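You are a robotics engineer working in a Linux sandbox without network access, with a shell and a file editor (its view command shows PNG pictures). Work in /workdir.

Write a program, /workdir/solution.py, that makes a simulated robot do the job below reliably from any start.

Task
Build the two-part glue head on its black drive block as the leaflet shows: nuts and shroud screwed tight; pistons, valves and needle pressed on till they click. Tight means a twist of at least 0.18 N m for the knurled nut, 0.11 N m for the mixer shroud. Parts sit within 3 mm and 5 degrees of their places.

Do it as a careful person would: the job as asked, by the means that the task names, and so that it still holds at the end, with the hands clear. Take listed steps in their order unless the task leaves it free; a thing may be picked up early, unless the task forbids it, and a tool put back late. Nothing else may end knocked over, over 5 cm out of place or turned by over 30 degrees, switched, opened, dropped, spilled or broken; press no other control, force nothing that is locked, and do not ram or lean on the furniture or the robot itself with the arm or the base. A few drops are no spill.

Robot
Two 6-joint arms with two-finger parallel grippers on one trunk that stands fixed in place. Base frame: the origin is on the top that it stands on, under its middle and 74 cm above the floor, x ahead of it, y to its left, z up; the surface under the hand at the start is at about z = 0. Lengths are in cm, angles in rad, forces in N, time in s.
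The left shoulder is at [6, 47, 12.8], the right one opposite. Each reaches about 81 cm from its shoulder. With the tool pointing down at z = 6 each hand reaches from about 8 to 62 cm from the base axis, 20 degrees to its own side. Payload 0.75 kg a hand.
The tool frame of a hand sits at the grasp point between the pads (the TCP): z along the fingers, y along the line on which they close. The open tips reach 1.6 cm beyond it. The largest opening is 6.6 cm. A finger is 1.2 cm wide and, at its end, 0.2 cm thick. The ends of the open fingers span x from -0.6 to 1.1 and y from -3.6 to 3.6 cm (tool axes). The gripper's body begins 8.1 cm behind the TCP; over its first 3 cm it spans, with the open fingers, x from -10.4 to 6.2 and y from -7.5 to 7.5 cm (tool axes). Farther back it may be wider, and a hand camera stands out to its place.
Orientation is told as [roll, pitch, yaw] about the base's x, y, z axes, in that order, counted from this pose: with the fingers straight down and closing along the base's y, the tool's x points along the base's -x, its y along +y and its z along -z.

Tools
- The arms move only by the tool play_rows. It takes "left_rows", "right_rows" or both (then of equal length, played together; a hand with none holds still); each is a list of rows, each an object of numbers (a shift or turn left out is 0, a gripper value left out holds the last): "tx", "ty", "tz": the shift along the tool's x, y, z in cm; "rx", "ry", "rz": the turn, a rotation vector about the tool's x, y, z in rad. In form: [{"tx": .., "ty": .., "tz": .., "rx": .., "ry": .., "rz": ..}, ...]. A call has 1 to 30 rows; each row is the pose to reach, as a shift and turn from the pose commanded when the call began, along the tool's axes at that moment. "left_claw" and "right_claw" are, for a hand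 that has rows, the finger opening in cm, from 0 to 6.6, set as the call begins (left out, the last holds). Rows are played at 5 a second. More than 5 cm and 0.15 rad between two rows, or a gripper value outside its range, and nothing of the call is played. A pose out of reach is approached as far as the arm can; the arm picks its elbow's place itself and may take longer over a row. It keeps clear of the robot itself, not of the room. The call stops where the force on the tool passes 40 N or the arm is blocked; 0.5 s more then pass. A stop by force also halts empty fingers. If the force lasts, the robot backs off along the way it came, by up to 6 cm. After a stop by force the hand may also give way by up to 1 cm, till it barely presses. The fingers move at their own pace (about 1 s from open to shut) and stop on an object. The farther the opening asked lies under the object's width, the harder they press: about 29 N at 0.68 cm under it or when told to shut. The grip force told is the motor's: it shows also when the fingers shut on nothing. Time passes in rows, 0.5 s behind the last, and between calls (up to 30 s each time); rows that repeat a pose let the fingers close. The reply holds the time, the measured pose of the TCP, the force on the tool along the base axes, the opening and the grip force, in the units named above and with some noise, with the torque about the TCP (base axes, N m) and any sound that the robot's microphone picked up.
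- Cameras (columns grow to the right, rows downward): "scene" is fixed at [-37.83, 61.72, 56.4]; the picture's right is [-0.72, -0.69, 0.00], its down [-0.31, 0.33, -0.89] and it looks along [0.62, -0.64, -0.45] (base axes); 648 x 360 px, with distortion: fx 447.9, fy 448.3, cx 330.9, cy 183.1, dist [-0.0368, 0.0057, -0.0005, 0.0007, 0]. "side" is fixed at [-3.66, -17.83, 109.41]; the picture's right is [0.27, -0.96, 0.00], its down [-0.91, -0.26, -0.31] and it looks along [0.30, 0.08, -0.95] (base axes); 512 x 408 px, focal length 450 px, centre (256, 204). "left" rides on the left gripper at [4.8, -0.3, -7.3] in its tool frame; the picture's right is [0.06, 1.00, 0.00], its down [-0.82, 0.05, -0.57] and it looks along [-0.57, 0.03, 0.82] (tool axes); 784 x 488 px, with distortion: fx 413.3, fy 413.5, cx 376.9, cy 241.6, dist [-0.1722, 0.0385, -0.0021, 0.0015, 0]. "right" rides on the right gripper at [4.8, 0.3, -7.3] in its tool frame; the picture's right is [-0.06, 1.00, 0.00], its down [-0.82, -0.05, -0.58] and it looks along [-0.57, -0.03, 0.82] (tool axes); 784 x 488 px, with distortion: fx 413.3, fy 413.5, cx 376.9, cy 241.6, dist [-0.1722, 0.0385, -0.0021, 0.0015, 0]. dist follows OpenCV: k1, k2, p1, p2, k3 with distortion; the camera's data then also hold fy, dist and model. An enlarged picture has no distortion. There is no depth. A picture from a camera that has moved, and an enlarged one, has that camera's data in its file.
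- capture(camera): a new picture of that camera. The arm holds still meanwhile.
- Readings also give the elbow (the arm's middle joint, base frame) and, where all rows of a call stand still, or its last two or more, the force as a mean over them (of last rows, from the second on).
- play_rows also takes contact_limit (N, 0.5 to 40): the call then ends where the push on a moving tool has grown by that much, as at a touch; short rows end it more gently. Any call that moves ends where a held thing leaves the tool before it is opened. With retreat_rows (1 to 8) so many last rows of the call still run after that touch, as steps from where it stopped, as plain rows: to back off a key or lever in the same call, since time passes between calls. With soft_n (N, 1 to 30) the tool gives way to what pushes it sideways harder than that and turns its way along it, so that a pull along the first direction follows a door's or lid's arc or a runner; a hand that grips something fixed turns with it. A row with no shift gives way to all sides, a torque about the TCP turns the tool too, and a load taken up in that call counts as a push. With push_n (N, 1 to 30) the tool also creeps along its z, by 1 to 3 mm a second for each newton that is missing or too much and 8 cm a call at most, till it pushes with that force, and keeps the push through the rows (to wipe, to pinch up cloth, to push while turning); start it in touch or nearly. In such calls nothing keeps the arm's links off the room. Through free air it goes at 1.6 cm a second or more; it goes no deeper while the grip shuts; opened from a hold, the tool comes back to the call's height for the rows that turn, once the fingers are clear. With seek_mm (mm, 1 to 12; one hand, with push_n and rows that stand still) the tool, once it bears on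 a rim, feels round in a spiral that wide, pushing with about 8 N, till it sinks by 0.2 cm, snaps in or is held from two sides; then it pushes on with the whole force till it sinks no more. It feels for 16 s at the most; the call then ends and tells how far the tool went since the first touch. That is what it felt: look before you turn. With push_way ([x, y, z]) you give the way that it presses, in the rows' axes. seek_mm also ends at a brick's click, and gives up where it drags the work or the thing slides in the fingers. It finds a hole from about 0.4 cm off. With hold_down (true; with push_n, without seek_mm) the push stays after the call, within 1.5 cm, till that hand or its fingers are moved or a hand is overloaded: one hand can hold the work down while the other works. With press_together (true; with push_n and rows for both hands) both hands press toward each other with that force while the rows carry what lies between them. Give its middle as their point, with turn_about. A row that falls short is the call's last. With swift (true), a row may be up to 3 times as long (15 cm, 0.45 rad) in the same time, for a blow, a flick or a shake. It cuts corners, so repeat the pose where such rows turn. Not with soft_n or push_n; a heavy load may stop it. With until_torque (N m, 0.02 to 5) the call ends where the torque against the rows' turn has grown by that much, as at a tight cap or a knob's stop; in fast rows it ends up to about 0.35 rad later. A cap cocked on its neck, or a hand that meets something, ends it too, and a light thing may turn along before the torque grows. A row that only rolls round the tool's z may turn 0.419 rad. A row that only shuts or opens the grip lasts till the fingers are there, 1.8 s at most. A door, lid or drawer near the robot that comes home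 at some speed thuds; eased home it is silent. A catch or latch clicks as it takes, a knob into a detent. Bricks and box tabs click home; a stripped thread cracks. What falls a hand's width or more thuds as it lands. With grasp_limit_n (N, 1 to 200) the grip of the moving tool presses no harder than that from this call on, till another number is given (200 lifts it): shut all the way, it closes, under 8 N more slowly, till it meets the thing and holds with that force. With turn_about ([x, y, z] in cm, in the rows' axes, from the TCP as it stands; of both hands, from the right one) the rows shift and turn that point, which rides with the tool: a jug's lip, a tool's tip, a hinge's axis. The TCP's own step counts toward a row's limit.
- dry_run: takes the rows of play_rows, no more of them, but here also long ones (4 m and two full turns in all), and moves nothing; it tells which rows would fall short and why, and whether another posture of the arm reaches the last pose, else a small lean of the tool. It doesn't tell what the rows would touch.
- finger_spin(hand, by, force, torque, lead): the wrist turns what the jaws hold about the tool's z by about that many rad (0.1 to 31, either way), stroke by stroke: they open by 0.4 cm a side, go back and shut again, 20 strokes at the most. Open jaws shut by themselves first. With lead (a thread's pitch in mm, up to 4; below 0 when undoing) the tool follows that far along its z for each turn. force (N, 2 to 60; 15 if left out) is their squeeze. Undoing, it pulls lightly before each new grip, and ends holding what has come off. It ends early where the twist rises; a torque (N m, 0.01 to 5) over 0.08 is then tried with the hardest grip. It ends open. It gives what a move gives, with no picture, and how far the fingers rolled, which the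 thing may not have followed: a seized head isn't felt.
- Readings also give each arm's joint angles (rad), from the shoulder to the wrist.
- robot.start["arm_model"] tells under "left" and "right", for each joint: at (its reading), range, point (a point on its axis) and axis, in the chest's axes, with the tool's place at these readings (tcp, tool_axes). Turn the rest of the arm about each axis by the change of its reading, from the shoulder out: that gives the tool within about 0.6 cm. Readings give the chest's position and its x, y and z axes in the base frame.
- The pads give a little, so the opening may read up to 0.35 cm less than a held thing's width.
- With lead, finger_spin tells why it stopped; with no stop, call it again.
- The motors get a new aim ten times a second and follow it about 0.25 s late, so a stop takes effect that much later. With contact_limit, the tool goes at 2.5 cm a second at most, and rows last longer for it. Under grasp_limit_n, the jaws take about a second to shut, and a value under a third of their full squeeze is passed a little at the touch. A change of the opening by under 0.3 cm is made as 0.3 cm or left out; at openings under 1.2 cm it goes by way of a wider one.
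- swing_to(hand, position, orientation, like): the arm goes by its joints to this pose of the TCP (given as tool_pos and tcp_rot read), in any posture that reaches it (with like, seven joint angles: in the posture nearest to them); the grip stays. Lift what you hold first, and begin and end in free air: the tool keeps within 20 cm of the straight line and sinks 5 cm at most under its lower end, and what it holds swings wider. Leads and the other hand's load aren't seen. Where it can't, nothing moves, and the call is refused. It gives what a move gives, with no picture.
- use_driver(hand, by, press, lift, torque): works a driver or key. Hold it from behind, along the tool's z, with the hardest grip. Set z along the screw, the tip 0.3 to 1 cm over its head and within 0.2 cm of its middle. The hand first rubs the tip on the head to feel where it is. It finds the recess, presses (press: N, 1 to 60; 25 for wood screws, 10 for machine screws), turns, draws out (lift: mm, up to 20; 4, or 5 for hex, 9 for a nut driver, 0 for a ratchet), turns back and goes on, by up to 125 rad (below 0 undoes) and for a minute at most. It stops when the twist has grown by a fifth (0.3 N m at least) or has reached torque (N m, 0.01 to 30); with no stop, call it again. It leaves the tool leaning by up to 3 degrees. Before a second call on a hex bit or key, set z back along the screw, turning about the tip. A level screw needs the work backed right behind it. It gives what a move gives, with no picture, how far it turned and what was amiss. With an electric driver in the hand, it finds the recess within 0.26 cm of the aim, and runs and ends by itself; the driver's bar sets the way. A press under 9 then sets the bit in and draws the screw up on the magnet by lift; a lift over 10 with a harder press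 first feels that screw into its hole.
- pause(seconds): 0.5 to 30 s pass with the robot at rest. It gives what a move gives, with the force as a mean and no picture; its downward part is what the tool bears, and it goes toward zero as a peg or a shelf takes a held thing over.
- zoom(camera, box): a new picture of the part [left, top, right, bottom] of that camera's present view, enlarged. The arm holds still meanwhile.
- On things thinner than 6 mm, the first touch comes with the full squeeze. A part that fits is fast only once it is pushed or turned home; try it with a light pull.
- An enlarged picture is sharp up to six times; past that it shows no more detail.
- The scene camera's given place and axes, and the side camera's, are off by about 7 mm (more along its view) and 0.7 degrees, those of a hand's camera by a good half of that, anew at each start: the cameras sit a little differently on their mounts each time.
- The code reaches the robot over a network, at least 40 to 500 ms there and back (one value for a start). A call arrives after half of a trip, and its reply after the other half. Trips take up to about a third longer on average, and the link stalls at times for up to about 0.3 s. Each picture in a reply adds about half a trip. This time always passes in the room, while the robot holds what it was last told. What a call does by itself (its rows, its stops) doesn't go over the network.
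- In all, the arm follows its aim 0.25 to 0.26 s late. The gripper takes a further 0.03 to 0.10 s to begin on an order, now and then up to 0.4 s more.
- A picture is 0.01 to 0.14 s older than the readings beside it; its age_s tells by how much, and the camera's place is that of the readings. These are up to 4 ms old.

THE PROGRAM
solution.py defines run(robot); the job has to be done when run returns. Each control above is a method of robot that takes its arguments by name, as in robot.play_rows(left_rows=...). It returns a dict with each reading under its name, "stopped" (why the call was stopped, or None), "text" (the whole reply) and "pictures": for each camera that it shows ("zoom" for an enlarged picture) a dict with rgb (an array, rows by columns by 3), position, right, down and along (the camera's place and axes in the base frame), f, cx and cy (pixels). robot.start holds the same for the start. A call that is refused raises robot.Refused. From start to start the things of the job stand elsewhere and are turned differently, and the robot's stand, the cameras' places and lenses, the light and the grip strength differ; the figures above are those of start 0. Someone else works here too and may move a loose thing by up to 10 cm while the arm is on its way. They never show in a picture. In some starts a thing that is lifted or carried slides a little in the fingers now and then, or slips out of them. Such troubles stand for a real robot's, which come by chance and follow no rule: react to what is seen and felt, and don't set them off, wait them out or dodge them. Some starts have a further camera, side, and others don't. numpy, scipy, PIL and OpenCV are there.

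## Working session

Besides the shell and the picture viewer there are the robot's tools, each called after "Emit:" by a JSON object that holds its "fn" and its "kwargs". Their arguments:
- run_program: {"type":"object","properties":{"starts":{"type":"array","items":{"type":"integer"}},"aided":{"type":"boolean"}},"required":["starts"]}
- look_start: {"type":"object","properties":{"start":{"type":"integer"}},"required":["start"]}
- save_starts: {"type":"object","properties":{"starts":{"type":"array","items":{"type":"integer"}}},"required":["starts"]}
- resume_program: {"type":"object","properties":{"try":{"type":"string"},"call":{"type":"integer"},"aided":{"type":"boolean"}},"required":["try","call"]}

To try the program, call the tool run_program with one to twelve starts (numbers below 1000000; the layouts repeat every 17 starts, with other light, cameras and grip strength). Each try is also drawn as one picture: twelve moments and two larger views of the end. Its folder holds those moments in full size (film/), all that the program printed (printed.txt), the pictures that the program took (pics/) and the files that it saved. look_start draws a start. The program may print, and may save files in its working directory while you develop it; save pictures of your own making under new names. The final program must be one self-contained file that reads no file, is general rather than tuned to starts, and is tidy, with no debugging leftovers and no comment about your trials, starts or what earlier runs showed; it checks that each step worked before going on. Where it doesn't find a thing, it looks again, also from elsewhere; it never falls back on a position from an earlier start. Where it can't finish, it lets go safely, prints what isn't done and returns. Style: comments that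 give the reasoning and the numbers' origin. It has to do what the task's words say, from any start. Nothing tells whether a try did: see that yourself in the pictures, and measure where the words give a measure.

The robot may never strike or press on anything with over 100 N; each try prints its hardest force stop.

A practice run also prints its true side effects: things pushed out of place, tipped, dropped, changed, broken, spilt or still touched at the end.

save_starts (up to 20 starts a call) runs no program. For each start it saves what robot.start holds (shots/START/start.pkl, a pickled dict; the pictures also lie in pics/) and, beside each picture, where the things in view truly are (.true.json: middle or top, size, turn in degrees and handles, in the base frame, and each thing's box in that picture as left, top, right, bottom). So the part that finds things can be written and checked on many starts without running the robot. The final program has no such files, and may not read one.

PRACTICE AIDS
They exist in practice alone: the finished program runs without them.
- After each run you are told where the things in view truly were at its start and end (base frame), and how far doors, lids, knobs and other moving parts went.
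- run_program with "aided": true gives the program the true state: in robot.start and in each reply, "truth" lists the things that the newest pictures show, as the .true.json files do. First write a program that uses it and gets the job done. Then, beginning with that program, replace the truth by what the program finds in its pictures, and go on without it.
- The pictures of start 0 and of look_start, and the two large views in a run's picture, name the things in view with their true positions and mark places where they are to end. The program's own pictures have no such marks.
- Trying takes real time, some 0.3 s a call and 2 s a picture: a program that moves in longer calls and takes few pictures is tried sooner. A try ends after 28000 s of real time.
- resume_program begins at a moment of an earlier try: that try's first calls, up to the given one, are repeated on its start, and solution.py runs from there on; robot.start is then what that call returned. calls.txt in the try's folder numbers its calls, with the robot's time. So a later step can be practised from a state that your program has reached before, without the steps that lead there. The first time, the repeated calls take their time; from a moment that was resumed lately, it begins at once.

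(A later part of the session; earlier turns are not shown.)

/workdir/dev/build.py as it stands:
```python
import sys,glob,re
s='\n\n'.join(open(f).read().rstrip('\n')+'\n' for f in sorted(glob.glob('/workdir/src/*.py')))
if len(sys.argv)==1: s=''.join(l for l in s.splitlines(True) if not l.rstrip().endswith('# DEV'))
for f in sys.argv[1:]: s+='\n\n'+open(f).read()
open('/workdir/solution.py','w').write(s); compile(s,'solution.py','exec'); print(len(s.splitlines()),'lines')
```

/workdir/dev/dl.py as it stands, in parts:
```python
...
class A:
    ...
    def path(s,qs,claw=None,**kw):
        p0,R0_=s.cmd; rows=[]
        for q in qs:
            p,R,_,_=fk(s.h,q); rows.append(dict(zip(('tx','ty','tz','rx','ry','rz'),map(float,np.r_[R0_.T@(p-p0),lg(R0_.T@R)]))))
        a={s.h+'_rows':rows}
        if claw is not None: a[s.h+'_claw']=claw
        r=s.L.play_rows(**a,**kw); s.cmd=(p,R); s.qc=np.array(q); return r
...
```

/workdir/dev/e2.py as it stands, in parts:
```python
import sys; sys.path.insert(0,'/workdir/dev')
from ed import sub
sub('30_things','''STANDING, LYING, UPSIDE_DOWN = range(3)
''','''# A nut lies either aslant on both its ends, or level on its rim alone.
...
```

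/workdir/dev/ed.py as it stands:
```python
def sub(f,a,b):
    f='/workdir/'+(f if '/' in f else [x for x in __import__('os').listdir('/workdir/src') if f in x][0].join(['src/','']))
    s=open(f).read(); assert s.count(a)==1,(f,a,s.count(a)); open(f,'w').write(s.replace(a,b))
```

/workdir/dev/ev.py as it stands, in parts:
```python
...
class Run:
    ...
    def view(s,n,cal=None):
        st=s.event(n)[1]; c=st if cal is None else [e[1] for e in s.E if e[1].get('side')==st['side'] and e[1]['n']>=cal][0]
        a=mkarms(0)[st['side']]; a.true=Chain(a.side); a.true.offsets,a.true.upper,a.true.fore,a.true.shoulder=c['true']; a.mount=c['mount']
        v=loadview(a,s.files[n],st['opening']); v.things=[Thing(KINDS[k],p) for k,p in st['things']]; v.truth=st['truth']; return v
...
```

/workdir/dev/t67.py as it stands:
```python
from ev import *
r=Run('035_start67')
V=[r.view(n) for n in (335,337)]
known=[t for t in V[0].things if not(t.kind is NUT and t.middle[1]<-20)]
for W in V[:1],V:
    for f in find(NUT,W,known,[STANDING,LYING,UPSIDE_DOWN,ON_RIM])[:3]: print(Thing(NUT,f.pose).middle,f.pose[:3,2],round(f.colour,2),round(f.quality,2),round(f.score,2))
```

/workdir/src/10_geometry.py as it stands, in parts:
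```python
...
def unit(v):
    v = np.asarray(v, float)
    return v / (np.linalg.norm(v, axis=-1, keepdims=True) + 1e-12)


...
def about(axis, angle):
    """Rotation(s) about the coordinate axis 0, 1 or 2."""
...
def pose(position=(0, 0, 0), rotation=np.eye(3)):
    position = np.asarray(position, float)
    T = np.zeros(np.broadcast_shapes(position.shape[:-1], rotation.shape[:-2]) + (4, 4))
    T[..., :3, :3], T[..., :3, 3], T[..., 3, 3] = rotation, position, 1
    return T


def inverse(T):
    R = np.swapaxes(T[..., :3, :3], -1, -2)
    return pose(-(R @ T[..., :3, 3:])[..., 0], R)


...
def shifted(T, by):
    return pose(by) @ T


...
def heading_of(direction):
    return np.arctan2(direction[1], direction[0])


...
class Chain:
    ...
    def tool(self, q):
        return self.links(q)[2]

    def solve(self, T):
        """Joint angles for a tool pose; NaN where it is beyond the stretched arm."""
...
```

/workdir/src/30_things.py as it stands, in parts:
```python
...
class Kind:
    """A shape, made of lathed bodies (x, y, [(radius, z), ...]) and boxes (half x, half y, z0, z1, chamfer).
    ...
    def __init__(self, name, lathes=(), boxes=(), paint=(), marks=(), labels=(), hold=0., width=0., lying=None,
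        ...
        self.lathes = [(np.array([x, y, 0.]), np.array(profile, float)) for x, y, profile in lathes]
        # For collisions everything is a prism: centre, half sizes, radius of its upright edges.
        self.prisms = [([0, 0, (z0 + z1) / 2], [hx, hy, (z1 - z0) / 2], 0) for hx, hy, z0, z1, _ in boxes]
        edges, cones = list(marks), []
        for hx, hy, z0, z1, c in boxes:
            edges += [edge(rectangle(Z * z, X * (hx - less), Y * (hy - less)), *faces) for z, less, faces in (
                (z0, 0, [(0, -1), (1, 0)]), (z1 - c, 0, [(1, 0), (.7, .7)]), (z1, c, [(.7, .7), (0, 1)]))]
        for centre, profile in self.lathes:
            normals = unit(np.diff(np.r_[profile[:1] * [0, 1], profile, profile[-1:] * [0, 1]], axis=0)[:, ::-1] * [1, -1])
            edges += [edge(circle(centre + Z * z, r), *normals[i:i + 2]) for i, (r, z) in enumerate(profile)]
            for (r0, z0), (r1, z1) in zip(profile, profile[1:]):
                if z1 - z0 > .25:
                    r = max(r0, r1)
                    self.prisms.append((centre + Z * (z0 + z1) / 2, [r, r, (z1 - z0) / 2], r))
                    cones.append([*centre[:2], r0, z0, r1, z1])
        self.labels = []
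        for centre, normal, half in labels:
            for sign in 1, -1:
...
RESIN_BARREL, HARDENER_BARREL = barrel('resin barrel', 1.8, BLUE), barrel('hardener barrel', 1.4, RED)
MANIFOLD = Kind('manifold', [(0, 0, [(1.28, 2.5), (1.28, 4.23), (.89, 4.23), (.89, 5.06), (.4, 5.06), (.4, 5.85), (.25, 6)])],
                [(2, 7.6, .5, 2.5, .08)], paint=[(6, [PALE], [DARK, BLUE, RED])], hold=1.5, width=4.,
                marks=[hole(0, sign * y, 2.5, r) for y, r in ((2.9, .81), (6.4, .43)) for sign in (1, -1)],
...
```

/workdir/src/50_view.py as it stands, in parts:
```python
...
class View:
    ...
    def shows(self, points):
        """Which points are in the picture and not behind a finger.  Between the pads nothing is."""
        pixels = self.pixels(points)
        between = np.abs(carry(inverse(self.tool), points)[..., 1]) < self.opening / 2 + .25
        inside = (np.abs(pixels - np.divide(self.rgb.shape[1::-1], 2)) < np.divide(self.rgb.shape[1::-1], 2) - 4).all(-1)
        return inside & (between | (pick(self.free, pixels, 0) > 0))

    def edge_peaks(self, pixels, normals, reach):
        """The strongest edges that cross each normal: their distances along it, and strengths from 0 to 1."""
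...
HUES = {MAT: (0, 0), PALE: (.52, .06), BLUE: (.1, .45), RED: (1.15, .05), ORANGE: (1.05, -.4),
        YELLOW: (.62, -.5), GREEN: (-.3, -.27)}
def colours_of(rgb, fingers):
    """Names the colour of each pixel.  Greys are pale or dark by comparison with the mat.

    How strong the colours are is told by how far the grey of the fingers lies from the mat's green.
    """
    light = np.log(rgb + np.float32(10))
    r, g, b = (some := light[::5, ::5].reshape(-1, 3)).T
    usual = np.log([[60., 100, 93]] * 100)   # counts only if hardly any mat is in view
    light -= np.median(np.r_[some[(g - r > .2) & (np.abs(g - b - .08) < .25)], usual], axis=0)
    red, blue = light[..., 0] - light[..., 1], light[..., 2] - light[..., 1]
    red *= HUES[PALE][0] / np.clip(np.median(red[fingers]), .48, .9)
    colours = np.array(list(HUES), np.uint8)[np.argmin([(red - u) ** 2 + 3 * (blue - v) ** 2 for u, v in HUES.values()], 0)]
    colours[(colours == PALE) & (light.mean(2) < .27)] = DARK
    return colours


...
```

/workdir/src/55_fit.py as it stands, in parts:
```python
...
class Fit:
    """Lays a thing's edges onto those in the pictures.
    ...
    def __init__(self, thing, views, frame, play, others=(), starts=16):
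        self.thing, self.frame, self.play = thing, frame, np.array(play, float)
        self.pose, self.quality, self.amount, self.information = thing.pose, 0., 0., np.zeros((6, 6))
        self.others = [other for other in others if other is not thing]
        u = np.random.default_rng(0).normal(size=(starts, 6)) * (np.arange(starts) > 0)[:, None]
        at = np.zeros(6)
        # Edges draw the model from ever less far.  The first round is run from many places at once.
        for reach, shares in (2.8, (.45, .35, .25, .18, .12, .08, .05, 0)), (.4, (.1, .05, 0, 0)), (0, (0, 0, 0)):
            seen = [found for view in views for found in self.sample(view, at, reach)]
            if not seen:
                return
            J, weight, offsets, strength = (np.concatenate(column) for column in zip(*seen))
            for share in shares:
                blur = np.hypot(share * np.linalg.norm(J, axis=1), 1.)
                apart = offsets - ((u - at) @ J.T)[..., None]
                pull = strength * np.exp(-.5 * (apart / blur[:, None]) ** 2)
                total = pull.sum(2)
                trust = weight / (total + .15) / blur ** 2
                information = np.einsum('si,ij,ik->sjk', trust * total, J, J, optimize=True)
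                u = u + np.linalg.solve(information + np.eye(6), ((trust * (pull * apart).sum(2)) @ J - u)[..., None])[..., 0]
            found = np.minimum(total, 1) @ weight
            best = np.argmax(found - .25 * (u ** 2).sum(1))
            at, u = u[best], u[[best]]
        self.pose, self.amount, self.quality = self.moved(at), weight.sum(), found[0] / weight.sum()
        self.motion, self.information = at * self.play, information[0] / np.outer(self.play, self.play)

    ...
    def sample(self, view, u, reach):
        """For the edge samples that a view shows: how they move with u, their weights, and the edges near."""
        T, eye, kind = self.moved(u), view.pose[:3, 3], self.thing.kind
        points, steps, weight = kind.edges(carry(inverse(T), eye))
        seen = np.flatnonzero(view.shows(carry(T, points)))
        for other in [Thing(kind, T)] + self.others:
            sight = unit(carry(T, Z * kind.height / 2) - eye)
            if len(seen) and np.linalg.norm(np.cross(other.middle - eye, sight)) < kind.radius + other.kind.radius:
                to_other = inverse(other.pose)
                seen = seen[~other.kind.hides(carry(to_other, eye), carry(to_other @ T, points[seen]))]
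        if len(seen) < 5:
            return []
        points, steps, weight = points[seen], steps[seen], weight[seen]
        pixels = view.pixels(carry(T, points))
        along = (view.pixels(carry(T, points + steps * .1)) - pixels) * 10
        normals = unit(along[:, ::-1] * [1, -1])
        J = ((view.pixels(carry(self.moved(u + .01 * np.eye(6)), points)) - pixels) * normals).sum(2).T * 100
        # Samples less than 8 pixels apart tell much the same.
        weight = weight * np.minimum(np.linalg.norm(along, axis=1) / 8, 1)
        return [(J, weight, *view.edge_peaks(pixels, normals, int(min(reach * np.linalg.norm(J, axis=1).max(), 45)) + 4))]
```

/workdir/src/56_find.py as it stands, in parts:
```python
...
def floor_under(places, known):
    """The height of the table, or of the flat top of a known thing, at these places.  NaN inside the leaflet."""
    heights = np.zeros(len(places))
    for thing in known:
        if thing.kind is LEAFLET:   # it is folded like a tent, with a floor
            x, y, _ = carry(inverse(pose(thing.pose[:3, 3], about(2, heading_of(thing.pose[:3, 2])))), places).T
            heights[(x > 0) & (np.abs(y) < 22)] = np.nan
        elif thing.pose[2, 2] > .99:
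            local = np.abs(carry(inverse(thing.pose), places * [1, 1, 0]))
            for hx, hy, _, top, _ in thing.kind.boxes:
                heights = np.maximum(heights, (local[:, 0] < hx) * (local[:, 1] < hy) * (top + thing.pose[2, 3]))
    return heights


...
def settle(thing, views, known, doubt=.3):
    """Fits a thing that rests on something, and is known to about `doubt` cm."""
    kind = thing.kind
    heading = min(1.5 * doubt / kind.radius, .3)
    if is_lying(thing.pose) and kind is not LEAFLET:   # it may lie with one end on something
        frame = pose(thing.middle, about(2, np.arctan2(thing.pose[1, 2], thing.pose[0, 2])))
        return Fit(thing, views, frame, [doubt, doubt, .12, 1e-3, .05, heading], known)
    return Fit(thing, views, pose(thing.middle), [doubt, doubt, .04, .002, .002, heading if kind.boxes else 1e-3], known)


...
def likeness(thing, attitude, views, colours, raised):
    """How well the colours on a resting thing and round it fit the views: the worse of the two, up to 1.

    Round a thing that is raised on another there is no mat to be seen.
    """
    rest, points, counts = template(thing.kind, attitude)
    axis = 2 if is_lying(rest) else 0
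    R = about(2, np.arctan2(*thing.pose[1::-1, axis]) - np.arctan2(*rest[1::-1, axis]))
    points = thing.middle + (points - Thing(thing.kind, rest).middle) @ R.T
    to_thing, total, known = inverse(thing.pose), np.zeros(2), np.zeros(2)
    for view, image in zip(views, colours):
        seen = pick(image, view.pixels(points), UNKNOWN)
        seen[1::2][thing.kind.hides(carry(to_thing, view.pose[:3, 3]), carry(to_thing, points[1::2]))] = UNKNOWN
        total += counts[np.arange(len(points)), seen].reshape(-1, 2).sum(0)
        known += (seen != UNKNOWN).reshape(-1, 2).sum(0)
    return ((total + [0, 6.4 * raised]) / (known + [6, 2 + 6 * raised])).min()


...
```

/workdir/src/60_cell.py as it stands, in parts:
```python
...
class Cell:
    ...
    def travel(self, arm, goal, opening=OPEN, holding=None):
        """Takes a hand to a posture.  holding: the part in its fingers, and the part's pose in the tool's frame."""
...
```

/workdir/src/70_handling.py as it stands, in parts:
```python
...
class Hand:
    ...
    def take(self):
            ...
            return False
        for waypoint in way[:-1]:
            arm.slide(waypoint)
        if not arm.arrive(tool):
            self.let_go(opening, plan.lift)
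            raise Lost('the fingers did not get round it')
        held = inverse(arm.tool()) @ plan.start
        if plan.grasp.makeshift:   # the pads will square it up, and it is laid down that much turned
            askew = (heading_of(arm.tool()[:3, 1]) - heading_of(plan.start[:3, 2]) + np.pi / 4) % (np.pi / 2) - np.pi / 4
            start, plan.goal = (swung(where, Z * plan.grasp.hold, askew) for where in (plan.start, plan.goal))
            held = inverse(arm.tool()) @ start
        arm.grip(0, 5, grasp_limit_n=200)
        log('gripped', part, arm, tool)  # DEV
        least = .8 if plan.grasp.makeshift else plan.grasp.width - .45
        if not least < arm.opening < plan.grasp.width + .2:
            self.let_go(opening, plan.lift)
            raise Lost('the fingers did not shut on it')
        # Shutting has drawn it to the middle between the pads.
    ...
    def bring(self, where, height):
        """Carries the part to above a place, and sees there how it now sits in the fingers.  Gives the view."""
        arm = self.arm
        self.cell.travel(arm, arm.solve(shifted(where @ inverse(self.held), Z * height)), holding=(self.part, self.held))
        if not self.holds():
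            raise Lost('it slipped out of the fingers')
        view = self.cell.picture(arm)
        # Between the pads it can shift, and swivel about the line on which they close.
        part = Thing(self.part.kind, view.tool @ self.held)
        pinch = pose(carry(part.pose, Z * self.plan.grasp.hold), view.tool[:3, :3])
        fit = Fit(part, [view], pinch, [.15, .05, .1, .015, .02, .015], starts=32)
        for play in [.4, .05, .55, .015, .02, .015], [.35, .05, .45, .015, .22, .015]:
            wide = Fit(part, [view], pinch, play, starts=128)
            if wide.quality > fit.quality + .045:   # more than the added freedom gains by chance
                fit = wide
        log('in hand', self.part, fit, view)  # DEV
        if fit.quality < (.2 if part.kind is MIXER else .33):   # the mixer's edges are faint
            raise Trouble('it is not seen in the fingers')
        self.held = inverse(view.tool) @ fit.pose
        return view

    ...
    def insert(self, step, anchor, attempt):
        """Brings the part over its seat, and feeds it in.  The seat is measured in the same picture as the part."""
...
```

```bash
cd /workdir/dev; cat > e3.py <<'EOF'
import sys; sys.path.insert(0,'/workdir/dev')
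from ed import sub
sub('30_things','''            normals = unit(np.diff(np.r_[profile[:1] * [0, 1], profile, profile[-1:] * [0, 1]], axis=0)[:, ::-1] * [1, -1])
''','''            closed = np.r_[profile[:1] * [0, 1], profile, profile[-1:] * [0, 1]]
            normals = unit(np.diff(closed, axis=0)[:, ::-1] * [1, -1])
''')
sub('30_things','''MANIFOLD = Kind('manifold', [(0, 0, [(1.28, 2.5), (1.28, 4.23), (.89, 4.23), (.89, 5.06), (.4, 5.06), (.4, 5.85), (.25, 6)])],
                [(2, 7.6, .5, 2.5, .08)], paint''','''OUTLET = [(1.28, 2.5), (1.28, 4.23), (.89, 4.23), (.89, 5.06), (.4, 5.06), (.4, 5.85), (.25, 6)]
MANIFOLD = Kind('manifold', [(0, 0, OUTLET)], [(2, 7.6, .5, 2.5, .08)],
                paint''')
sub('50_view','''        inside = (np.abs(pixels - np.divide(self.rgb.shape[1::-1], 2)) < np.divide(self.rgb.shape[1::-1], 2) - 4).all(-1)
''','''        half = np.divide(self.rgb.shape[1::-1], 2)
        inside = (np.abs(pixels - half) < half - 4).all(-1)
''')
sub('50_view','''    colours = np.array(list(HUES), np.uint8)[np.argmin([(red - u) ** 2 + 3 * (blue - v) ** 2 for u, v in HUES.values()], 0)]
''','''    nearest = np.argmin([(red - u) ** 2 + 3 * (blue - v) ** 2 for u, v in HUES.values()], 0)
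    colours = np.array(list(HUES), np.uint8)[nearest]
''')
sub('55_fit','''                u = u + np.linalg.solve(information + np.eye(6), ((trust * (pull * apart).sum(2)) @ J - u)[..., None])[..., 0]
''','''                drawn = (trust * (pull * apart).sum(2)) @ J - u
                u = u + np.linalg.solve(information + np.eye(6), drawn[..., None])[..., 0]
''')
sub('55_fit','''        return [(J, weight, *view.edge_peaks(pixels, normals, int(min(reach * np.linalg.norm(J, axis=1).max(), 45)) + 4))]
''','''        span = int(min(reach * np.linalg.norm(J, axis=1).max(), 45)) + 4
        return [(J, weight, *view.edge_peaks(pixels, normals, span))]
''')
sub('56_find','''    return Fit(thing, views, pose(thing.middle), [doubt, doubt, .04, .002, .002, heading if kind.boxes else 1e-3], known)
''','''    play = [doubt, doubt, .04, .002, .002, heading if kind.boxes else 1e-3]
    return Fit(thing, views, pose(thing.middle), play, known)
''')
sub('56_find','''about(2, np.arctan2(thing.pose[1, 2], thing.pose[0, 2]))''','''about(2, heading_of(thing.pose[:3, 2]))''')
sub('56_find','''np.arctan2(*thing.pose[1::-1, axis]) - np.arctan2(*rest[1::-1, axis])''','''heading_of(thing.pose[:3, axis]) - heading_of(rest[:3, axis])''')
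sub('70_handling','''            askew = (heading_of(arm.tool()[:3, 1]) - heading_of(plan.start[:3, 2]) + np.pi / 4) % (np.pi / 2) - np.pi / 4
''','''            between = heading_of(arm.tool()[:3, 1]) - heading_of(plan.start[:3, 2])
            askew = (between + np.pi / 4) % (np.pi / 2) - np.pi / 4
''')
sub('70_handling','''        self.cell.travel(arm, arm.solve(shifted(where @ inverse(self.held), Z * height)), holding=(self.part, self.held))
''','''        above = shifted(where @ inverse(self.held), Z * height)
        self.cell.travel(arm, arm.solve(above), holding=(self.part, self.held))
''')
EOF
python3 e3.py; cd ..; awk 'length>120{print FILENAME": "FNR": "length}' src/*.py; python3 dev/build.py exp/dev.py; cd dev; OMP_NUM_THREADS=1 python3 t67.py | head -2
```

```text
2144 lines
[ 27.32 -36.68   1.25] [-0.3   0.96  0.  ] 0.59 0.56 0.86
[ 27.64 -36.84   1.05] [-0.18  0.83  0.53] 0.68 0.41 0.75
```

Emit:
{"fn": "run_program", "kwargs": {"starts": [60,68,69,71,72,73,74,75,76,77,78,79], "aided": true}}

```text
start 60: the program ran to its end; ended at 949 s after 549 calls; force stops 0; side effects: none; picture: runs/036_start60/film.png
truly, at the start (base frame, cm): resin barrel middle [4.5, 24.7, 2.5], turned -27.0 degrees; hardener barrel middle [29.7, 0.7, 2.5], turned 169.0 degrees; manifold middle [31.3, 11.9, 3.0], turned 73.0 degrees; mixer tube middle [16.3, -26.8, 3.4], turned 67.0 degrees; large piston middle [18.6, 25.9, 0.9], turned -33.0 degrees; small piston middle [11.5, -7.6, 0.9], turned -11.0 degrees; knurled nut middle [24.9, 24.3, 1.1], turned -56.0 degrees; check valve middle [14.9, -19.2, 0.7], turned 30.0 degrees; knurled nut middle [23.3, -18.8, 1.1], turned 132.0 degrees; check valve middle [2.0, -27.2, 0.7], turned -143.0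 degrees; mixer shroud middle [22.5, -9.4, 1.7], turned -20.0 degrees; dosing needle middle [23.0, -23.3, 0.6], turned 155.0 degrees; peg board middle [30.0, -19.5, 0.9], turned -90.0 degrees; leaflet middle [50.2, -6.1, 13.3], turned -94.0 degrees; push fitting middle [52.1, -40.3, 1.8], turned -94.0 degrees; push fitting middle [55.8, -39.8, 1.8], turned -85.0 degrees
truly, at the end (base frame, cm): resin barrel middle [19.5, 4.1, 5.9], turned -102.0 degrees; hardener barrel middle [19.5, -0.1, 5.9], turned -2.0 degrees; manifold middle [19.5, 2.0, 10.9], turned -90.0 degrees; mixer tube middle [19.5, 2.0, 16.4], turned -27.0 degrees; large piston middle [19.5, 4.1, 5.5], turned -33.0 degrees; small piston middle [19.5, -0.1, 5.5], turned 62.0 degrees; knurled nut middle [19.5, 8.4, 11.5], turned -101.0 degrees; check valve middle [19.5, 4.9, 10.7], turned -96.0 degrees; knurled nut middle [19.5, -4.4, 11.5], turned 123.0 degrees; check valve middle [19.5, -0.9, 10.7], turned 89.0 degrees; mixer shroud middle [19.5, 2.0, 15.0], turned -5.0 degrees; dosing needle middle [19.5, 2.0, 20.3], turned -19.0 degrees; push fitting middle [52.1, -40.3, 1.8], turned -94.0 degrees; push fitting middle [52.1, -45.3, 1.8], turned -89.0 degrees; push fitting middle [52.1, -50.4, 1.8], turned -92.0 degrees; peg board middle [30.0, -19.5, 0.9], turned -90.0 degrees
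done 12 calls 549 cpu 68 172:it slipped out of the finger

start 68: the program ran to its end; ended at 1016 s after 578 calls; force stops 0; side effects: none; picture: runs/036_start68/film.png
truly, at the start (base frame, cm): resin barrel middle [3.7, 22.8, 2.5], turned 87.0 degrees; hardener barrel middle [39.4, -3.7, 2.5], turned 37.0 degrees; manifold middle [31.8, 17.0, 3.0], turned -30.0 degrees; mixer tube middle [20.6, -0.2, 4.2], turned 5.0 degrees; large piston middle [32.2, -3.3, 0.9], turned -14.0 degrees; small piston middle [40.1, -13.2, 0.9], turned 108.0 degrees; knurled nut middle [32.6, 25.5, 1.1], turned 178.0 degrees; check valve middle [12.2, -10.3, 0.7], turned -27.0 degrees; knurled nut middle [36.8, -38.8, 1.1], turned 77.0 degrees; check valve middle [41.3, 3.7, 0.7], turned -66.0 degrees; mixer shroud middle [12.1, -18.7, 1.4], turned -157.0 degrees; dosing needle middle [32.4, -23.1, 1.4], turned 67.0 degrees; peg board middle [30.2, -23.2, 0.9], turned -69.0 degrees; push fitting middle [57.1, -45.3, 1.8], turned -94.0 degrees; push fitting middle [57.1, -50.3, 1.8], turned -89.0 degrees; leaflet middle [55.3, 2.9, 13.3], turned -90.0 degrees
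truly, at the end (base frame, cm): resin barrel middle [24.5, -0.9, 5.9], turned 134.0 degrees; hardener barrel middle [24.5, -5.1, 5.9], turned 53.0 degrees; manifold middle [24.5, -3.0, 10.9], turned -90.0 degrees; mixer tube middle [24.5, -2.9, 16.4], turned 81.0 degrees; large piston middle [24.5, -0.9, 5.5], turned -4.0 degrees; small piston middle [24.5, -5.1, 5.5], turned 130.0 degrees; knurled nut middle [24.5, 3.4, 11.5], turned 139.0 degrees; check valve middle [24.5, -5.9, 10.7], turned 19.0 degrees; knurled nut middle [24.5, -9.4, 11.5], turned 111.0 degrees; check valve middle [24.5, -0.1, 10.7], turned -78.0 degrees; mixer shroud middle [24.5, -3.0, 15.0], turned -50.0 degrees; dosing needle middle [24.5, -2.9, 20.3], turned -21.0 degrees; peg board middle [30.2, -23.2, 0.9], turned -69.0 degrees; push fitting middle [57.1, -45.3, 1.8], turned -94.0 degrees; push fitting middle [57.1, -50.3, 1.8], turned -89.0 degrees; push fitting middle [57.1, -55.4, 1.8], turned -92.0 degrees
done 12 calls 578 cpu 71

start 69: the program ran to its end; ended at 997 s after 586 calls; force stops 0; side effects: none; picture: runs/036_start69/film.png
truly, at the start (base frame, cm): resin barrel middle [24.3, 27.1, 2.5], turned 97.0 degrees; hardener barrel middle [27.6, -9.9, 2.5], turned -47.0 degrees; manifold middle [36.1, 24.6, 3.0], turned -119.0 degrees; mixer tube middle [16.4, 0.7, 3.4], turned 49.0 degrees; large piston middle [37.3, 3.2, 0.9], turned 49.0 degrees; small piston middle [21.5, -24.3, 0.9], turned -148.0 degrees; knurled nut middle [13.5, 18.4, 1.1], turned 78.0 degrees; check valve middle [37.5, -28.0, 0.7], turned -54.0 degrees; knurled nut middle [13.3, -29.0, 1.1], turned -14.0 degrees; check valve middle [9.0, 2.0, 0.7], turned 77.0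 degrees; mixer shroud middle [21.8, -13.3, 1.4], turned 55.0 degrees; dosing needle middle [39.3, 9.0, 0.6], turned -179.0 degrees; push fitting middle [57.1, -45.4, 1.8], turned -92.0 degrees; push fitting middle [57.1, -40.3, 1.8], turned -89.0 degrees; parts box middle [61.7, 48.4, 2.3], turned -87.0 degrees; push fitting middle [57.1, -35.3, 1.8], turned -94.0 degrees
truly, at the end (base frame, cm): resin barrel middle [24.5, 9.1, 5.9], turned 87.0 degrees; hardener barrel middle [24.5, 4.9, 5.9], turned 172.0 degrees; manifold middle [24.5, 7.0, 10.9], turned -90.0 degrees; mixer tube middle [24.5, 7.0, 16.4], turned 21.0 degrees; large piston middle [24.5, 9.1, 5.5], turned 49.0 degrees; small piston middle [24.5, 4.9, 5.5], turned -138.0 degrees; knurled nut middle [24.5, 13.4, 11.5], turned -4.0 degrees; check valve middle [24.5, 4.1, 10.7], turned -107.0 degrees; knurled nut middle [24.5, 0.6, 11.5], turned -97.0 degrees; check valve middle [24.5, 9.9, 10.7], turned -92.0 degrees; mixer shroud middle [24.5, 7.0, 15.0], turned -10.0 degrees; dosing needle middle [24.5, 7.0, 20.3], turned 23.0 degrees; push fitting middle [57.1, -40.3, 1.8], turned -89.0 degrees; push fitting middle [57.1, -45.4, 1.8], turned -92.0 degrees; push fitting middle [57.1, -35.3, 1.8], turned -94.0 degrees; peg board middle [35.0, -14.5, 0.9], turned -90.0 degrees
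done 12 calls 586 cpu 65

start 71: the program ran to its end; ended at 1061 s after 545 calls; force stops 0; side effects: none; picture: runs/036_start71/film.png
truly, at the start (base frame, cm): resin barrel middle [34.5, 8.3, 2.5], turned -90.0 degrees; hardener barrel middle [9.1, -6.3, 2.5], turned -2.0 degrees; manifold middle [26.3, 30.4, 3.0], turned -21.0 degrees; mixer tube middle [20.8, -3.0, 4.2], turned 64.0 degrees; large piston middle [37.2, -5.6, 0.9], turned -147.0 degrees; small piston middle [22.2, -23.8, 0.9], turned 168.0 degrees; knurled nut middle [11.1, 13.7, 1.1], turned -24.0 degrees; check valve middle [42.3, -22.6, 0.7], turned 30.0 degrees; knurled nut middle [32.2, -42.9, 1.1], turned 84.0 degrees; check valve middle [30.8, -12.9, 0.7], turned 94.0 degrees; mixer shroud middle [33.6, -36.8, 1.4], turned 176.0 degrees; dosing needle middle [41.7, -4.1, 0.6], turned 78.0 degrees; peg board middle [35.0, -24.5, 0.9], turned -90.0 degrees; leaflet middle [56.1, 6.8, 13.3], turned -85.0 degrees; parts box middle [61.7, 38.3, 2.3], turned -87.0 degrees
truly, at the end (base frame, cm): resin barrel middle [24.5, -0.9, 5.9], turned -114.0 degrees; hardener barrel middle [24.5, -5.1, 5.9], turned 128.0 degrees; manifold middle [24.5, -3.0, 10.9], turned -90.0 degrees; mixer tube middle [24.5, -3.0, 16.4], turned 138.0 degrees; large piston middle [24.5, -0.9, 5.5], turned -134.0 degrees; small piston middle [24.5, -5.1, 5.5], turned 179.0 degrees; knurled nut middle [24.5, 3.4, 11.5], turned -39.0 degrees; check valve middle [24.5, -5.9, 10.7], turned 24.0 degrees; knurled nut middle [24.5, -9.4, 11.5], turned 122.0 degrees; check valve middle [24.5, -0.1, 10.7], turned 56.0 degrees; mixer shroud middle [24.5, -3.0, 15.0], turned -19.0 degrees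; dosing needle middle [24.5, -3.0, 20.3], turned -20.0 degrees; peg board middle [35.0, -24.5, 0.9], turned -90.0 degrees; push fitting middle [57.1, -45.3, 1.8], turned -94.0 degrees; push fitting middle [57.1, -50.3, 1.8], turned -89.0 degrees; push fitting middle [57.1, -55.4, 1.8], turned -92.0 degrees
done 12 calls 545 cpu 73 143:it is not where it was

start 72: the program ran to its end; ended at 1237 s after 599 calls; force stops 0; side effects: none; picture: runs/036_start72/film.png
truly, at the start (base frame, cm): resin barrel middle [14.7, 23.2, 2.5], turned -98.0 degrees; hardener barrel middle [35.7, -9.9, 2.5], turned -3.0 degrees; manifold middle [36.4, 20.8, 3.0], turned 93.0 degrees; mixer tube middle [13.2, -3.6, 3.4], turned -24.0 degrees; large piston middle [15.8, -10.7, 0.9], turned -21.0 degrees; small piston middle [36.9, 4.9, 0.9], turned -120.0 degrees; knurled nut middle [23.9, 21.2, 1.1], turned 89.0 degrees; check valve middle [32.2, -4.3, 0.7], turned 101.0 degrees; knurled nut middle [5.3, -13.4, 1.1], turned 160.0 degrees; check valve middle [44.8, -30.6, 0.7], turned 162.0 degrees; mixer shroud middle [27.5, -37.4, 1.4], turned 2.0 degrees; dosing needle middle [39.5, -31.5, 0.6], turned -131.0 degrees; peg board middle [35.0, -24.5, 0.9], turned -90.0 degrees; leaflet middle [53.7, -2.7, 13.3], turned -85.0 degrees; parts box middle [61.7, 38.3, 2.3], turned -87.0 degrees
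truly, at the end (base frame, cm): resin barrel middle [24.5, -0.9, 5.9], turned -107.0 degrees; hardener barrel middle [24.5, -5.1, 5.9], turned 8.0 degrees; manifold middle [24.5, -3.0, 10.9], turned -90.0 degrees; mixer tube middle [24.4, -3.0, 16.4], turned -102.0 degrees; large piston middle [24.5, -0.9, 5.5], turned 98.0 degrees; small piston middle [24.5, -5.1, 5.5], turned -143.0 degrees; knurled nut middle [24.5, 3.4, 11.5], turned 45.0 degrees; check valve middle [24.5, -0.1, 10.7], turned 26.0 degrees; knurled nut middle [24.5, -9.4, 11.5], turned -179.0 degrees; check valve middle [24.5, -5.9, 10.7], turned 48.0 degrees; mixer shroud middle [24.5, -3.0, 15.0], turned 11.0 degrees; dosing needle middle [24.5, -3.0, 20.3], turned -14.0 degrees; peg board middle [35.0, -24.5, 0.9], turned -90.0 degrees; push fitting middle [57.1, -45.3, 1.8], turned -94.0 degrees; push fitting middle [57.1, -50.3, 1.8], turned -89.0 degrees; push fitting middle [57.1, -55.4, 1.8], turned -92.0 degrees
done 12 calls 599 cpu 74 355:the fingers slid off it

start 73: the program ran to its end; ended at 953 s after 557 calls; force stops 0; side effects: none; picture: runs/036_start73/film.png
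truly, at the start (base frame, cm): resin barrel middle [5.9, 21.3, 2.5], turned 38.0 degrees; hardener barrel middle [12.2, -18.4, 2.5], turned 14.0 degrees; manifold middle [26.8, 34.4, 3.0], turned -75.0 degrees; mixer tube middle [34.5, 27.4, 3.4], turned 147.0 degrees; large piston middle [15.5, 8.2, 0.9], turned -49.0 degrees; small piston middle [33.5, -7.2, 0.9], turned -23.0 degrees; knurled nut middle [32.7, 21.8, 1.1], turned 138.0 degrees; check valve middle [13.5, 1.0, 0.7], turned -47.0 degrees; knurled nut middle [33.2, -19.4, 1.1], turned -28.0 degrees; check valve middle [18.2, -5.7, 0.7], turned 118.0 degrees; mixer shroud middle [30.9, -28.2, 1.4], turned 23.0 degrees; dosing needle middle [35.1, 10.5, 0.6], turned 42.0 degrees; push fitting middle [57.1, -45.4, 1.8], turned -92.0 degrees; push fitting middle [57.1, -40.3, 1.8], turned -89.0 degrees; push fitting middle [57.1, -35.3, 1.8], turned -94.0 degrees; spare fitting bin middle [59.0, -40.0, 3.5], turned -88.0 degrees
truly, at the end (base frame, cm): resin barrel middle [24.5, 9.1, 5.9], turned -8.0 degrees; hardener barrel middle [24.5, 4.9, 5.9], turned -69.0 degrees; manifold middle [24.5, 7.0, 10.9], turned -90.0 degrees; mixer tube middle [24.5, 7.0, 16.4], turned 124.0 degrees; large piston middle [24.5, 9.1, 5.5], turned -94.0 degrees; small piston middle [24.5, 4.9, 5.5], turned -10.0 degrees; knurled nut middle [24.5, 13.4, 11.5], turned 88.0 degrees; check valve middle [24.5, 9.9, 10.7], turned 137.0 degrees; knurled nut middle [24.5, 0.6, 11.5], turned -40.0 degrees; check valve middle [24.5, 4.1, 10.7], turned 87.0 degrees; mixer shroud middle [24.5, 7.0, 15.0], turned -25.0 degrees; dosing needle middle [24.5, 7.0, 20.3], turned 39.0 degrees; push fitting middle [57.1, -40.3,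 1.8], turned -89.0 degrees; peg board middle [26.2, -17.1, 0.9], turned -92.0 degrees; push fitting middle [57.1, -45.4, 1.8], turned -92.0 degrees; push fitting middle [57.1, -35.3, 1.8], turned -94.0 degrees
done 12 calls 557 cpu 75 328:it slipped out of the finger|514:the fingers slid off it

start 74: the program ran to its end; ended at 920 s after 545 calls; force stops 0; side effects: none; picture: runs/036_start74/film.png
truly, at the start (base frame, cm): resin barrel middle [15.7, 25.0, 2.5], turned -27.0 degrees; hardener barrel middle [37.7, -26.2, 2.5], turned 15.0 degrees; manifold middle [32.0, 20.5, 3.0], turned -111.0 degrees; mixer tube middle [32.2, 1.2, 3.4], turned -9.0 degrees; large piston middle [11.5, 17.3, 0.9], turned -115.0 degrees; small piston middle [8.8, -2.2, 0.9], turned 152.0 degrees; knurled nut middle [15.0, 7.9, 1.1], turned 82.0 degrees; check valve middle [27.9, -12.3, 0.7], turned -141.0 degrees; knurled nut middle [26.7, -44.5, 1.1], turned 102.0 degrees; check valve middle [35.9, -7.6, 0.7], turned -40.0 degrees; mixer shroud middle [33.8, -17.3, 1.4], turned 93.0 degrees; dosing needle middle [27.4, 3.8, 0.6], turned -154.0 degrees; leaflet middle [53.0, -5.0, 13.3], turned -90.0 degrees; peg board middle [30.0, -29.5, 0.9], turned -90.0 degrees; parts box middle [56.7, 33.3, 2.3], turned -87.0 degrees
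truly, at the end (base frame, cm): resin barrel middle [19.5, -5.9, 5.9], turned 122.0 degrees; hardener barrel middle [19.5, -10.1, 5.9], turned 52.0 degrees; manifold middle [19.5, -8.0, 10.9], turned -90.0 degrees; mixer tube middle [19.5, -8.0, 16.4], turned -4.0 degrees; large piston middle [19.5, -5.9, 5.5], turned 3.0 degrees; small piston middle [19.5, -10.1, 5.5], turned -170.0 degrees; knurled nut middle [19.5, -1.6, 11.5], turned 17.0 degrees; check valve middle [19.5, -10.9, 10.7], turned 35.0 degrees; knurled nut middle [19.5, -14.4, 11.5], turned 148.0 degrees; check valve middle [19.5, -5.1, 10.7], turned -23.0 degrees; mixer shroud middle [19.5, -8.0, 15.0], turned -56.0 degrees; dosing needle middle [19.5, -8.0, 20.3], turned 39.0 degrees; peg board middle [30.0, -29.5, 0.9], turned -90.0 degrees; push fitting middle [52.1, -50.3, 1.8], turned -94.0 degrees; push fitting middle [52.1, -55.3, 1.8], turned -89.0 degrees; push fitting middle [55.8, -49.8, 1.8], turned -85.0 degrees
done 12 calls 545 cpu 66

start 75: the program ran to its end; ended at 1025 s after 487 calls; force stops 0; side effects: none; picture: runs/036_start75/film.png
truly, at the start (base frame, cm): resin barrel middle [27.4, 24.4, 2.5], turned -67.0 degrees; hardener barrel middle [42.4, -27.3, 2.5], turned 55.0 degrees; manifold middle [25.8, 12.2, 3.0], turned 104.0 degrees; mixer tube middle [22.7, -11.6, 3.4], turned -126.0 degrees; large piston middle [21.3, 35.4, 0.9], turned -171.0 degrees; small piston middle [10.9, 11.8, 0.9], turned -35.0 degrees; knurled nut middle [6.1, 26.6, 1.1], turned 77.0 degrees; check valve middle [28.2, 0.5, 0.7], turned 102.0 degrees; knurled nut middle [35.9, -24.9, 1.1], turned -14.0 degrees; check valve middle [22.6, -38.5, 0.7], turned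 124.0 degrees; mixer shroud middle [23.1, -28.1, 1.4], turned 170.0 degrees; dosing needle middle [7.2, -31.1, 0.6], turned 61.0 degrees; peg board middle [30.0, -19.5, 0.9], turned -90.0 degrees; leaflet middle [50.4, 1.3, 13.3], turned -96.0 degrees; push fitting middle [55.8, -39.8, 1.8], turned -85.0 degrees; push fitting middle [52.1, -45.3, 1.8], turned -89.0 degrees
truly, at the end (base frame, cm): resin barrel middle [19.5, 4.1, 5.9], turned -64.0 degrees; hardener barrel middle [19.5, -0.2, 5.9], turned 158.0 degrees; manifold middle [19.5, 2.0, 10.9], turned -90.0 degrees; mixer tube middle [19.5, 2.0, 16.4], turned -135.0 degrees; small piston middle [19.5, -0.1, 5.5], turned -24.0 degrees; knurled nut middle [19.5, 8.4, 11.5], turned 11.0 degrees; check valve middle [19.5, 4.8, 10.7], turned -109.0 degrees; knurled nut middle [19.5, -4.4, 11.5], turned -13.0 degrees; check valve middle [19.5, -0.9, 10.7], turned 35.0 degrees; mixer shroud middle [19.5, 2.0, 15.0], turned -111.0 degrees; dosing needle middle [19.5, 2.0, 20.3], turned -33.0 degrees; push fitting middle [52.1, -40.3, 1.8], turned -94.0 degrees; push fitting middle [52.1, -45.3, 1.8], turned -89.0 degrees; push fitting middle [52.1, -50.4, 1.8], turned -92.0 degrees; peg board middle [30.0, -19.5, 0.9], turned -90.0 degrees; spare fitting bin middle [54.0, -45.0, 3.5], turned -88.0 degrees
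done 12 calls 487 cpu 67 402:it is not where it was

start 76: the program ran to its end; ended at 1073 s after 548 calls; force stops 0; side effects: none; picture: runs/036_start76/film.png
truly, at the start (base frame, cm): resin barrel middle [8.0, 22.5, 2.5], turned 108.0 degrees; hardener barrel middle [41.8, -33.3, 2.5], turned -11.0 degrees; manifold middle [29.3, 12.9, 3.0], turned -76.0 degrees; mixer tube middle [27.0, -37.4, 3.4], turned -107.0 degrees; large piston middle [20.2, 31.1, 0.9], turned 106.0 degrees; small piston middle [23.2, -17.7, 0.9], turned -170.0 degrees; knurled nut middle [3.9, 7.4, 1.1], turned 32.0 degrees; check valve middle [39.1, 12.0, 0.7], turned -170.0 degrees; knurled nut middle [14.9, -6.1, 1.1], turned -142.0 degrees; check valve middle [39.2, -2.3, 0.7], turned -111.0 degrees; mixer shroud middle [40.0, 3.0, 1.4], turned -165.0 degrees; dosing needle middle [5.8, -8.1, 0.6], turned 16.0 degrees; peg board middle [35.0, -24.5, 0.9], turned -90.0 degrees; leaflet middle [56.8, 4.0, 13.3], turned -86.0 degrees
truly, at the end (base frame, cm): resin barrel middle [24.5, -0.9, 5.9], turned -157.0 degrees; hardener barrel middle [24.5, -5.1, 5.9], turned 35.0 degrees; manifold middle [24.5, -3.0, 10.9], turned -90.0 degrees; mixer tube middle [24.5, -3.0, 16.4], turned -61.0 degrees; large piston middle [24.5, -0.9, 5.5], turned 83.0 degrees; small piston middle [24.5, -5.1, 5.5], turned -148.0 degrees; knurled nut middle [24.5, 3.4, 11.5], turned -16.0 degrees; check valve middle [24.5, -0.1, 10.7], turned -77.0 degrees; knurled nut middle [24.5, -9.4, 11.5], turned 118.0 degrees; check valve middle [24.5, -5.9, 10.7], turned 59.0 degrees; mixer shroud middle [24.5, -3.0, 15.0], turned 29.0 degrees; dosing needle middle [24.5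, -3.0, 20.3], turned -8.0 degrees; peg board middle [35.0, -24.5, 0.9], turned -90.0 degrees; push fitting middle [57.1, -45.3, 1.8], turned -94.0 degrees; push fitting middle [57.1, -50.3, 1.8], turned -89.0 degrees; spare fitting bin middle [59.0, -50.0, 3.5], turned -88.0 degrees
done 12 calls 548 cpu 69 431:it did not go home

start 77: the program ran to its end; ended at 1009 s after 553 calls; force stops 0; side effects: none; picture: runs/036_start77/film.png
truly, at the start (base frame, cm): resin barrel middle [4.5, 24.7, 2.5], turned -27.0 degrees; hardener barrel middle [29.7, 0.7, 2.5], turned 169.0 degrees; manifold middle [31.3, 11.9, 3.0], turned 73.0 degrees; mixer tube middle [16.3, -26.8, 3.4], turned 67.0 degrees; large piston middle [18.6, 25.9, 0.9], turned -33.0 degrees; small piston middle [11.5, -7.6, 0.9], turned -11.0 degrees; knurled nut middle [24.9, 24.3, 1.1], turned -56.0 degrees; check valve middle [14.9, -19.2, 0.7], turned 30.0 degrees; knurled nut middle [23.3, -18.8, 1.1], turned 132.0 degrees; check valve middle [2.0, -27.2, 0.7], turned -143.0 degrees; mixer shroud middle [22.5, -9.4, 1.7], turned -20.0 degrees; dosing needle middle [23.0, -23.3, 0.6], turned 155.0 degrees; peg board middle [30.0, -19.5, 0.9], turned -90.0 degrees; leaflet middle [50.2, -6.1, 13.3], turned -94.0 degrees; push fitting middle [52.1, -40.3, 1.8], turned -94.0 degrees; push fitting middle [55.8, -39.8, 1.8], turned -85.0 degrees
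truly, at the end (base frame, cm): resin barrel middle [19.5, 4.1, 5.9], turned -93.0 degrees; hardener barrel middle [19.5, -0.1, 5.9], turned 156.0 degrees; manifold middle [19.5, 2.0, 10.9], turned -90.0 degrees; mixer tube middle [19.5, 2.1, 16.4], turned -19.0 degrees; large piston middle [19.5, 4.1, 5.5], turned -33.0 degrees; small piston middle [19.5, -0.1, 5.5], turned 62.0 degrees; knurled nut middle [19.5, 8.4, 11.5], turned -94.0 degrees; check valve middle [19.5, 5.0, 10.7], turned -77.0 degrees; knurled nut middle [19.5, -4.4, 11.5], turned 122.0 degrees; check valve middle [19.5, -0.9, 10.7], turned 86.0 degrees; mixer shroud middle [19.5, 2.0, 15.0], turned -4.0 degrees; dosing needle middle [19.5, 2.1, 20.3], turned -19.0 degrees; push fitting middle [52.1, -40.3, 1.8], turned -94.0 degrees; push fitting middle [52.1, -45.3, 1.8], turned -89.0 degrees; push fitting middle [52.1, -50.4, 1.8], turned -92.0 degrees; peg board middle [30.0, -19.5, 0.9], turned -90.0 degrees
done 12 calls 553 cpu 76

start 78: the program ran to its end; ended at 1083 s after 567 calls; force stops 0; side effects: none; picture: runs/036_start78/film.png
truly, at the start (base frame, cm): resin barrel middle [33.8, 16.4, 2.5], turned -102.0 degrees; hardener barrel middle [38.9, 0.7, 2.5], turned -47.0 degrees; manifold middle [27.2, 38.7, 3.0], turned 29.0 degrees; mixer tube middle [24.6, -5.2, 3.4], turned -172.0 degrees; large piston middle [22.6, 29.0, 0.9], turned -36.0 degrees; small piston middle [9.4, 0.1, 0.9], turned 145.0 degrees; knurled nut middle [6.7, 31.7, 1.1], turned 18.0 degrees; check valve middle [19.7, -13.3, 0.7], turned 169.0 degrees; knurled nut middle [14.3, -28.0, 1.1], turned 56.0 degrees; check valve middle [38.8, 7.4, 0.7], turned -124.0 degrees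; mixer shroud middle [43.1, -17.1, 1.4], turned -107.0 degrees; dosing needle middle [26.1, -18.3, 0.6], turned -105.0 degrees; push fitting middle [57.1, -45.4, 1.8], turned -92.0 degrees; push fitting middle [57.1, -40.3, 1.8], turned -89.0 degrees; leaflet middle [55.3, 17.2, 13.3], turned -95.0 degrees; push fitting middle [57.1, -35.3, 1.8], turned -94.0 degrees
truly, at the end (base frame, cm): resin barrel middle [24.5, 9.1, 5.9], turned -120.0 degrees; hardener barrel middle [24.5, 4.9, 5.9], turned 170.0 degrees; manifold middle [24.5, 7.0, 10.9], turned -90.0 degrees; mixer tube middle [24.5, 7.0, 16.4], turned 59.0 degrees; large piston middle [24.5, 9.1, 5.5], turned -48.0 degrees; small piston middle [24.5, 4.9, 5.5], turned 37.0 degrees; knurled nut middle [24.5, 13.4, 11.5], turned -36.0 degrees; check valve middle [24.5, 4.1, 10.7], turned -111.0 degrees; knurled nut middle [24.5, 0.6, 11.5], turned 32.0 degrees; check valve middle [24.5, 9.9, 10.7], turned -76.0 degrees; mixer shroud middle [24.5, 7.0, 15.0], turned -82.0 degrees; dosing needle middle [24.5, 7.0, 20.3], turned -38.0 degrees; push fitting middle [57.1, -40.3, 1.8], turned -89.0 degrees; push fitting middle [57.1, -45.4, 1.8], turned -92.0 degrees; push fitting middle [57.1, -35.3, 1.8], turned -94.0 degrees; peg board middle [35.0, -14.5, 0.9], turned -90.0 degrees
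done 12 calls 567 cpu 76 168:it is not where it was|197:the hand met something|200:the hand met something|205:the hand met something

start 79: the program ran to its end; ended at 1111 s after 573 calls; force stops 0; side effects: none; picture: runs/036_start79/film.png
truly, at the start (base frame, cm): resin barrel middle [28.1, 11.3, 2.5], turned -82.0 degrees; hardener barrel middle [29.6, -35.8, 2.5], turned -70.0 degrees; manifold middle [17.4, 29.8, 3.0], turned 147.0 degrees; mixer tube middle [36.3, -16.2, 4.2], turned 81.0 degrees; large piston middle [11.8, 19.8, 0.9], turned 21.0 degrees; small piston middle [32.2, 6.5, 0.9], turned 9.0 degrees; knurled nut middle [9.8, -8.2, 1.1], turned 39.0 degrees; check valve middle [12.8, 8.5, 0.7], turned -34.0 degrees; knurled nut middle [18.9, -45.4, 1.1], turned 92.0 degrees; check valve middle [21.6, -20.0, 0.7], turned -89.0 degrees; mixer shroud middle [23.0, -16.6, 1.4], turned -97.0 degrees; dosing needle middle [14.8, -25.6, 0.6], turned 32.0 degrees; peg board middle [34.9, -14.5, 0.9], turned -96.0 degrees; parts box middle [57.1, 49.8, 2.3], turned -90.0 degrees; leaflet middle [50.4, -8.8, 13.3], turned -91.0 degrees; parts box middle [56.7, 38.4, 2.3], turned -87.0 degrees
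truly, at the end (base frame, cm): resin barrel middle [19.5, -0.9, 5.9], turned -60.0 degrees; hardener barrel middle [19.5, -5.1, 5.9], turned -24.0 degrees; manifold middle [19.5, -3.0, 10.9], turned -90.0 degrees; mixer tube middle [19.5, -3.0, 16.4], turned 103.0 degrees; large piston middle [19.5, -0.9, 5.5], turned 10.0 degrees; small piston middle [19.5, -5.1, 5.5], turned 84.0 degrees; knurled nut middle [19.5, 3.4, 11.5], turned 76.0 degrees; check valve middle [19.5, 0.0, 10.7], turned 85.0 degrees; knurled nut middle [19.5, -9.4, 11.5], turned 140.0 degrees; check valve middle [19.5, -5.9, 10.7], turned 109.0 degrees; mixer shroud middle [19.5, -3.0, 15.0], turned -97.0 degrees; dosing needle middle [19.5, -3.0, 20.3], turned -3.0 degrees; push fitting middle [52.1, -45.3, 1.8], turned -94.0 degrees; push fitting middle [52.1, -50.3, 1.8], turned -89.0 degrees; spare fitting bin middle [54.0, -50.0, 3.5], turned -88.0 degrees; push fitting middle [55.8, -44.8, 1.8], turned -85.0 degrees
done 12 calls 573 cpu 82
```

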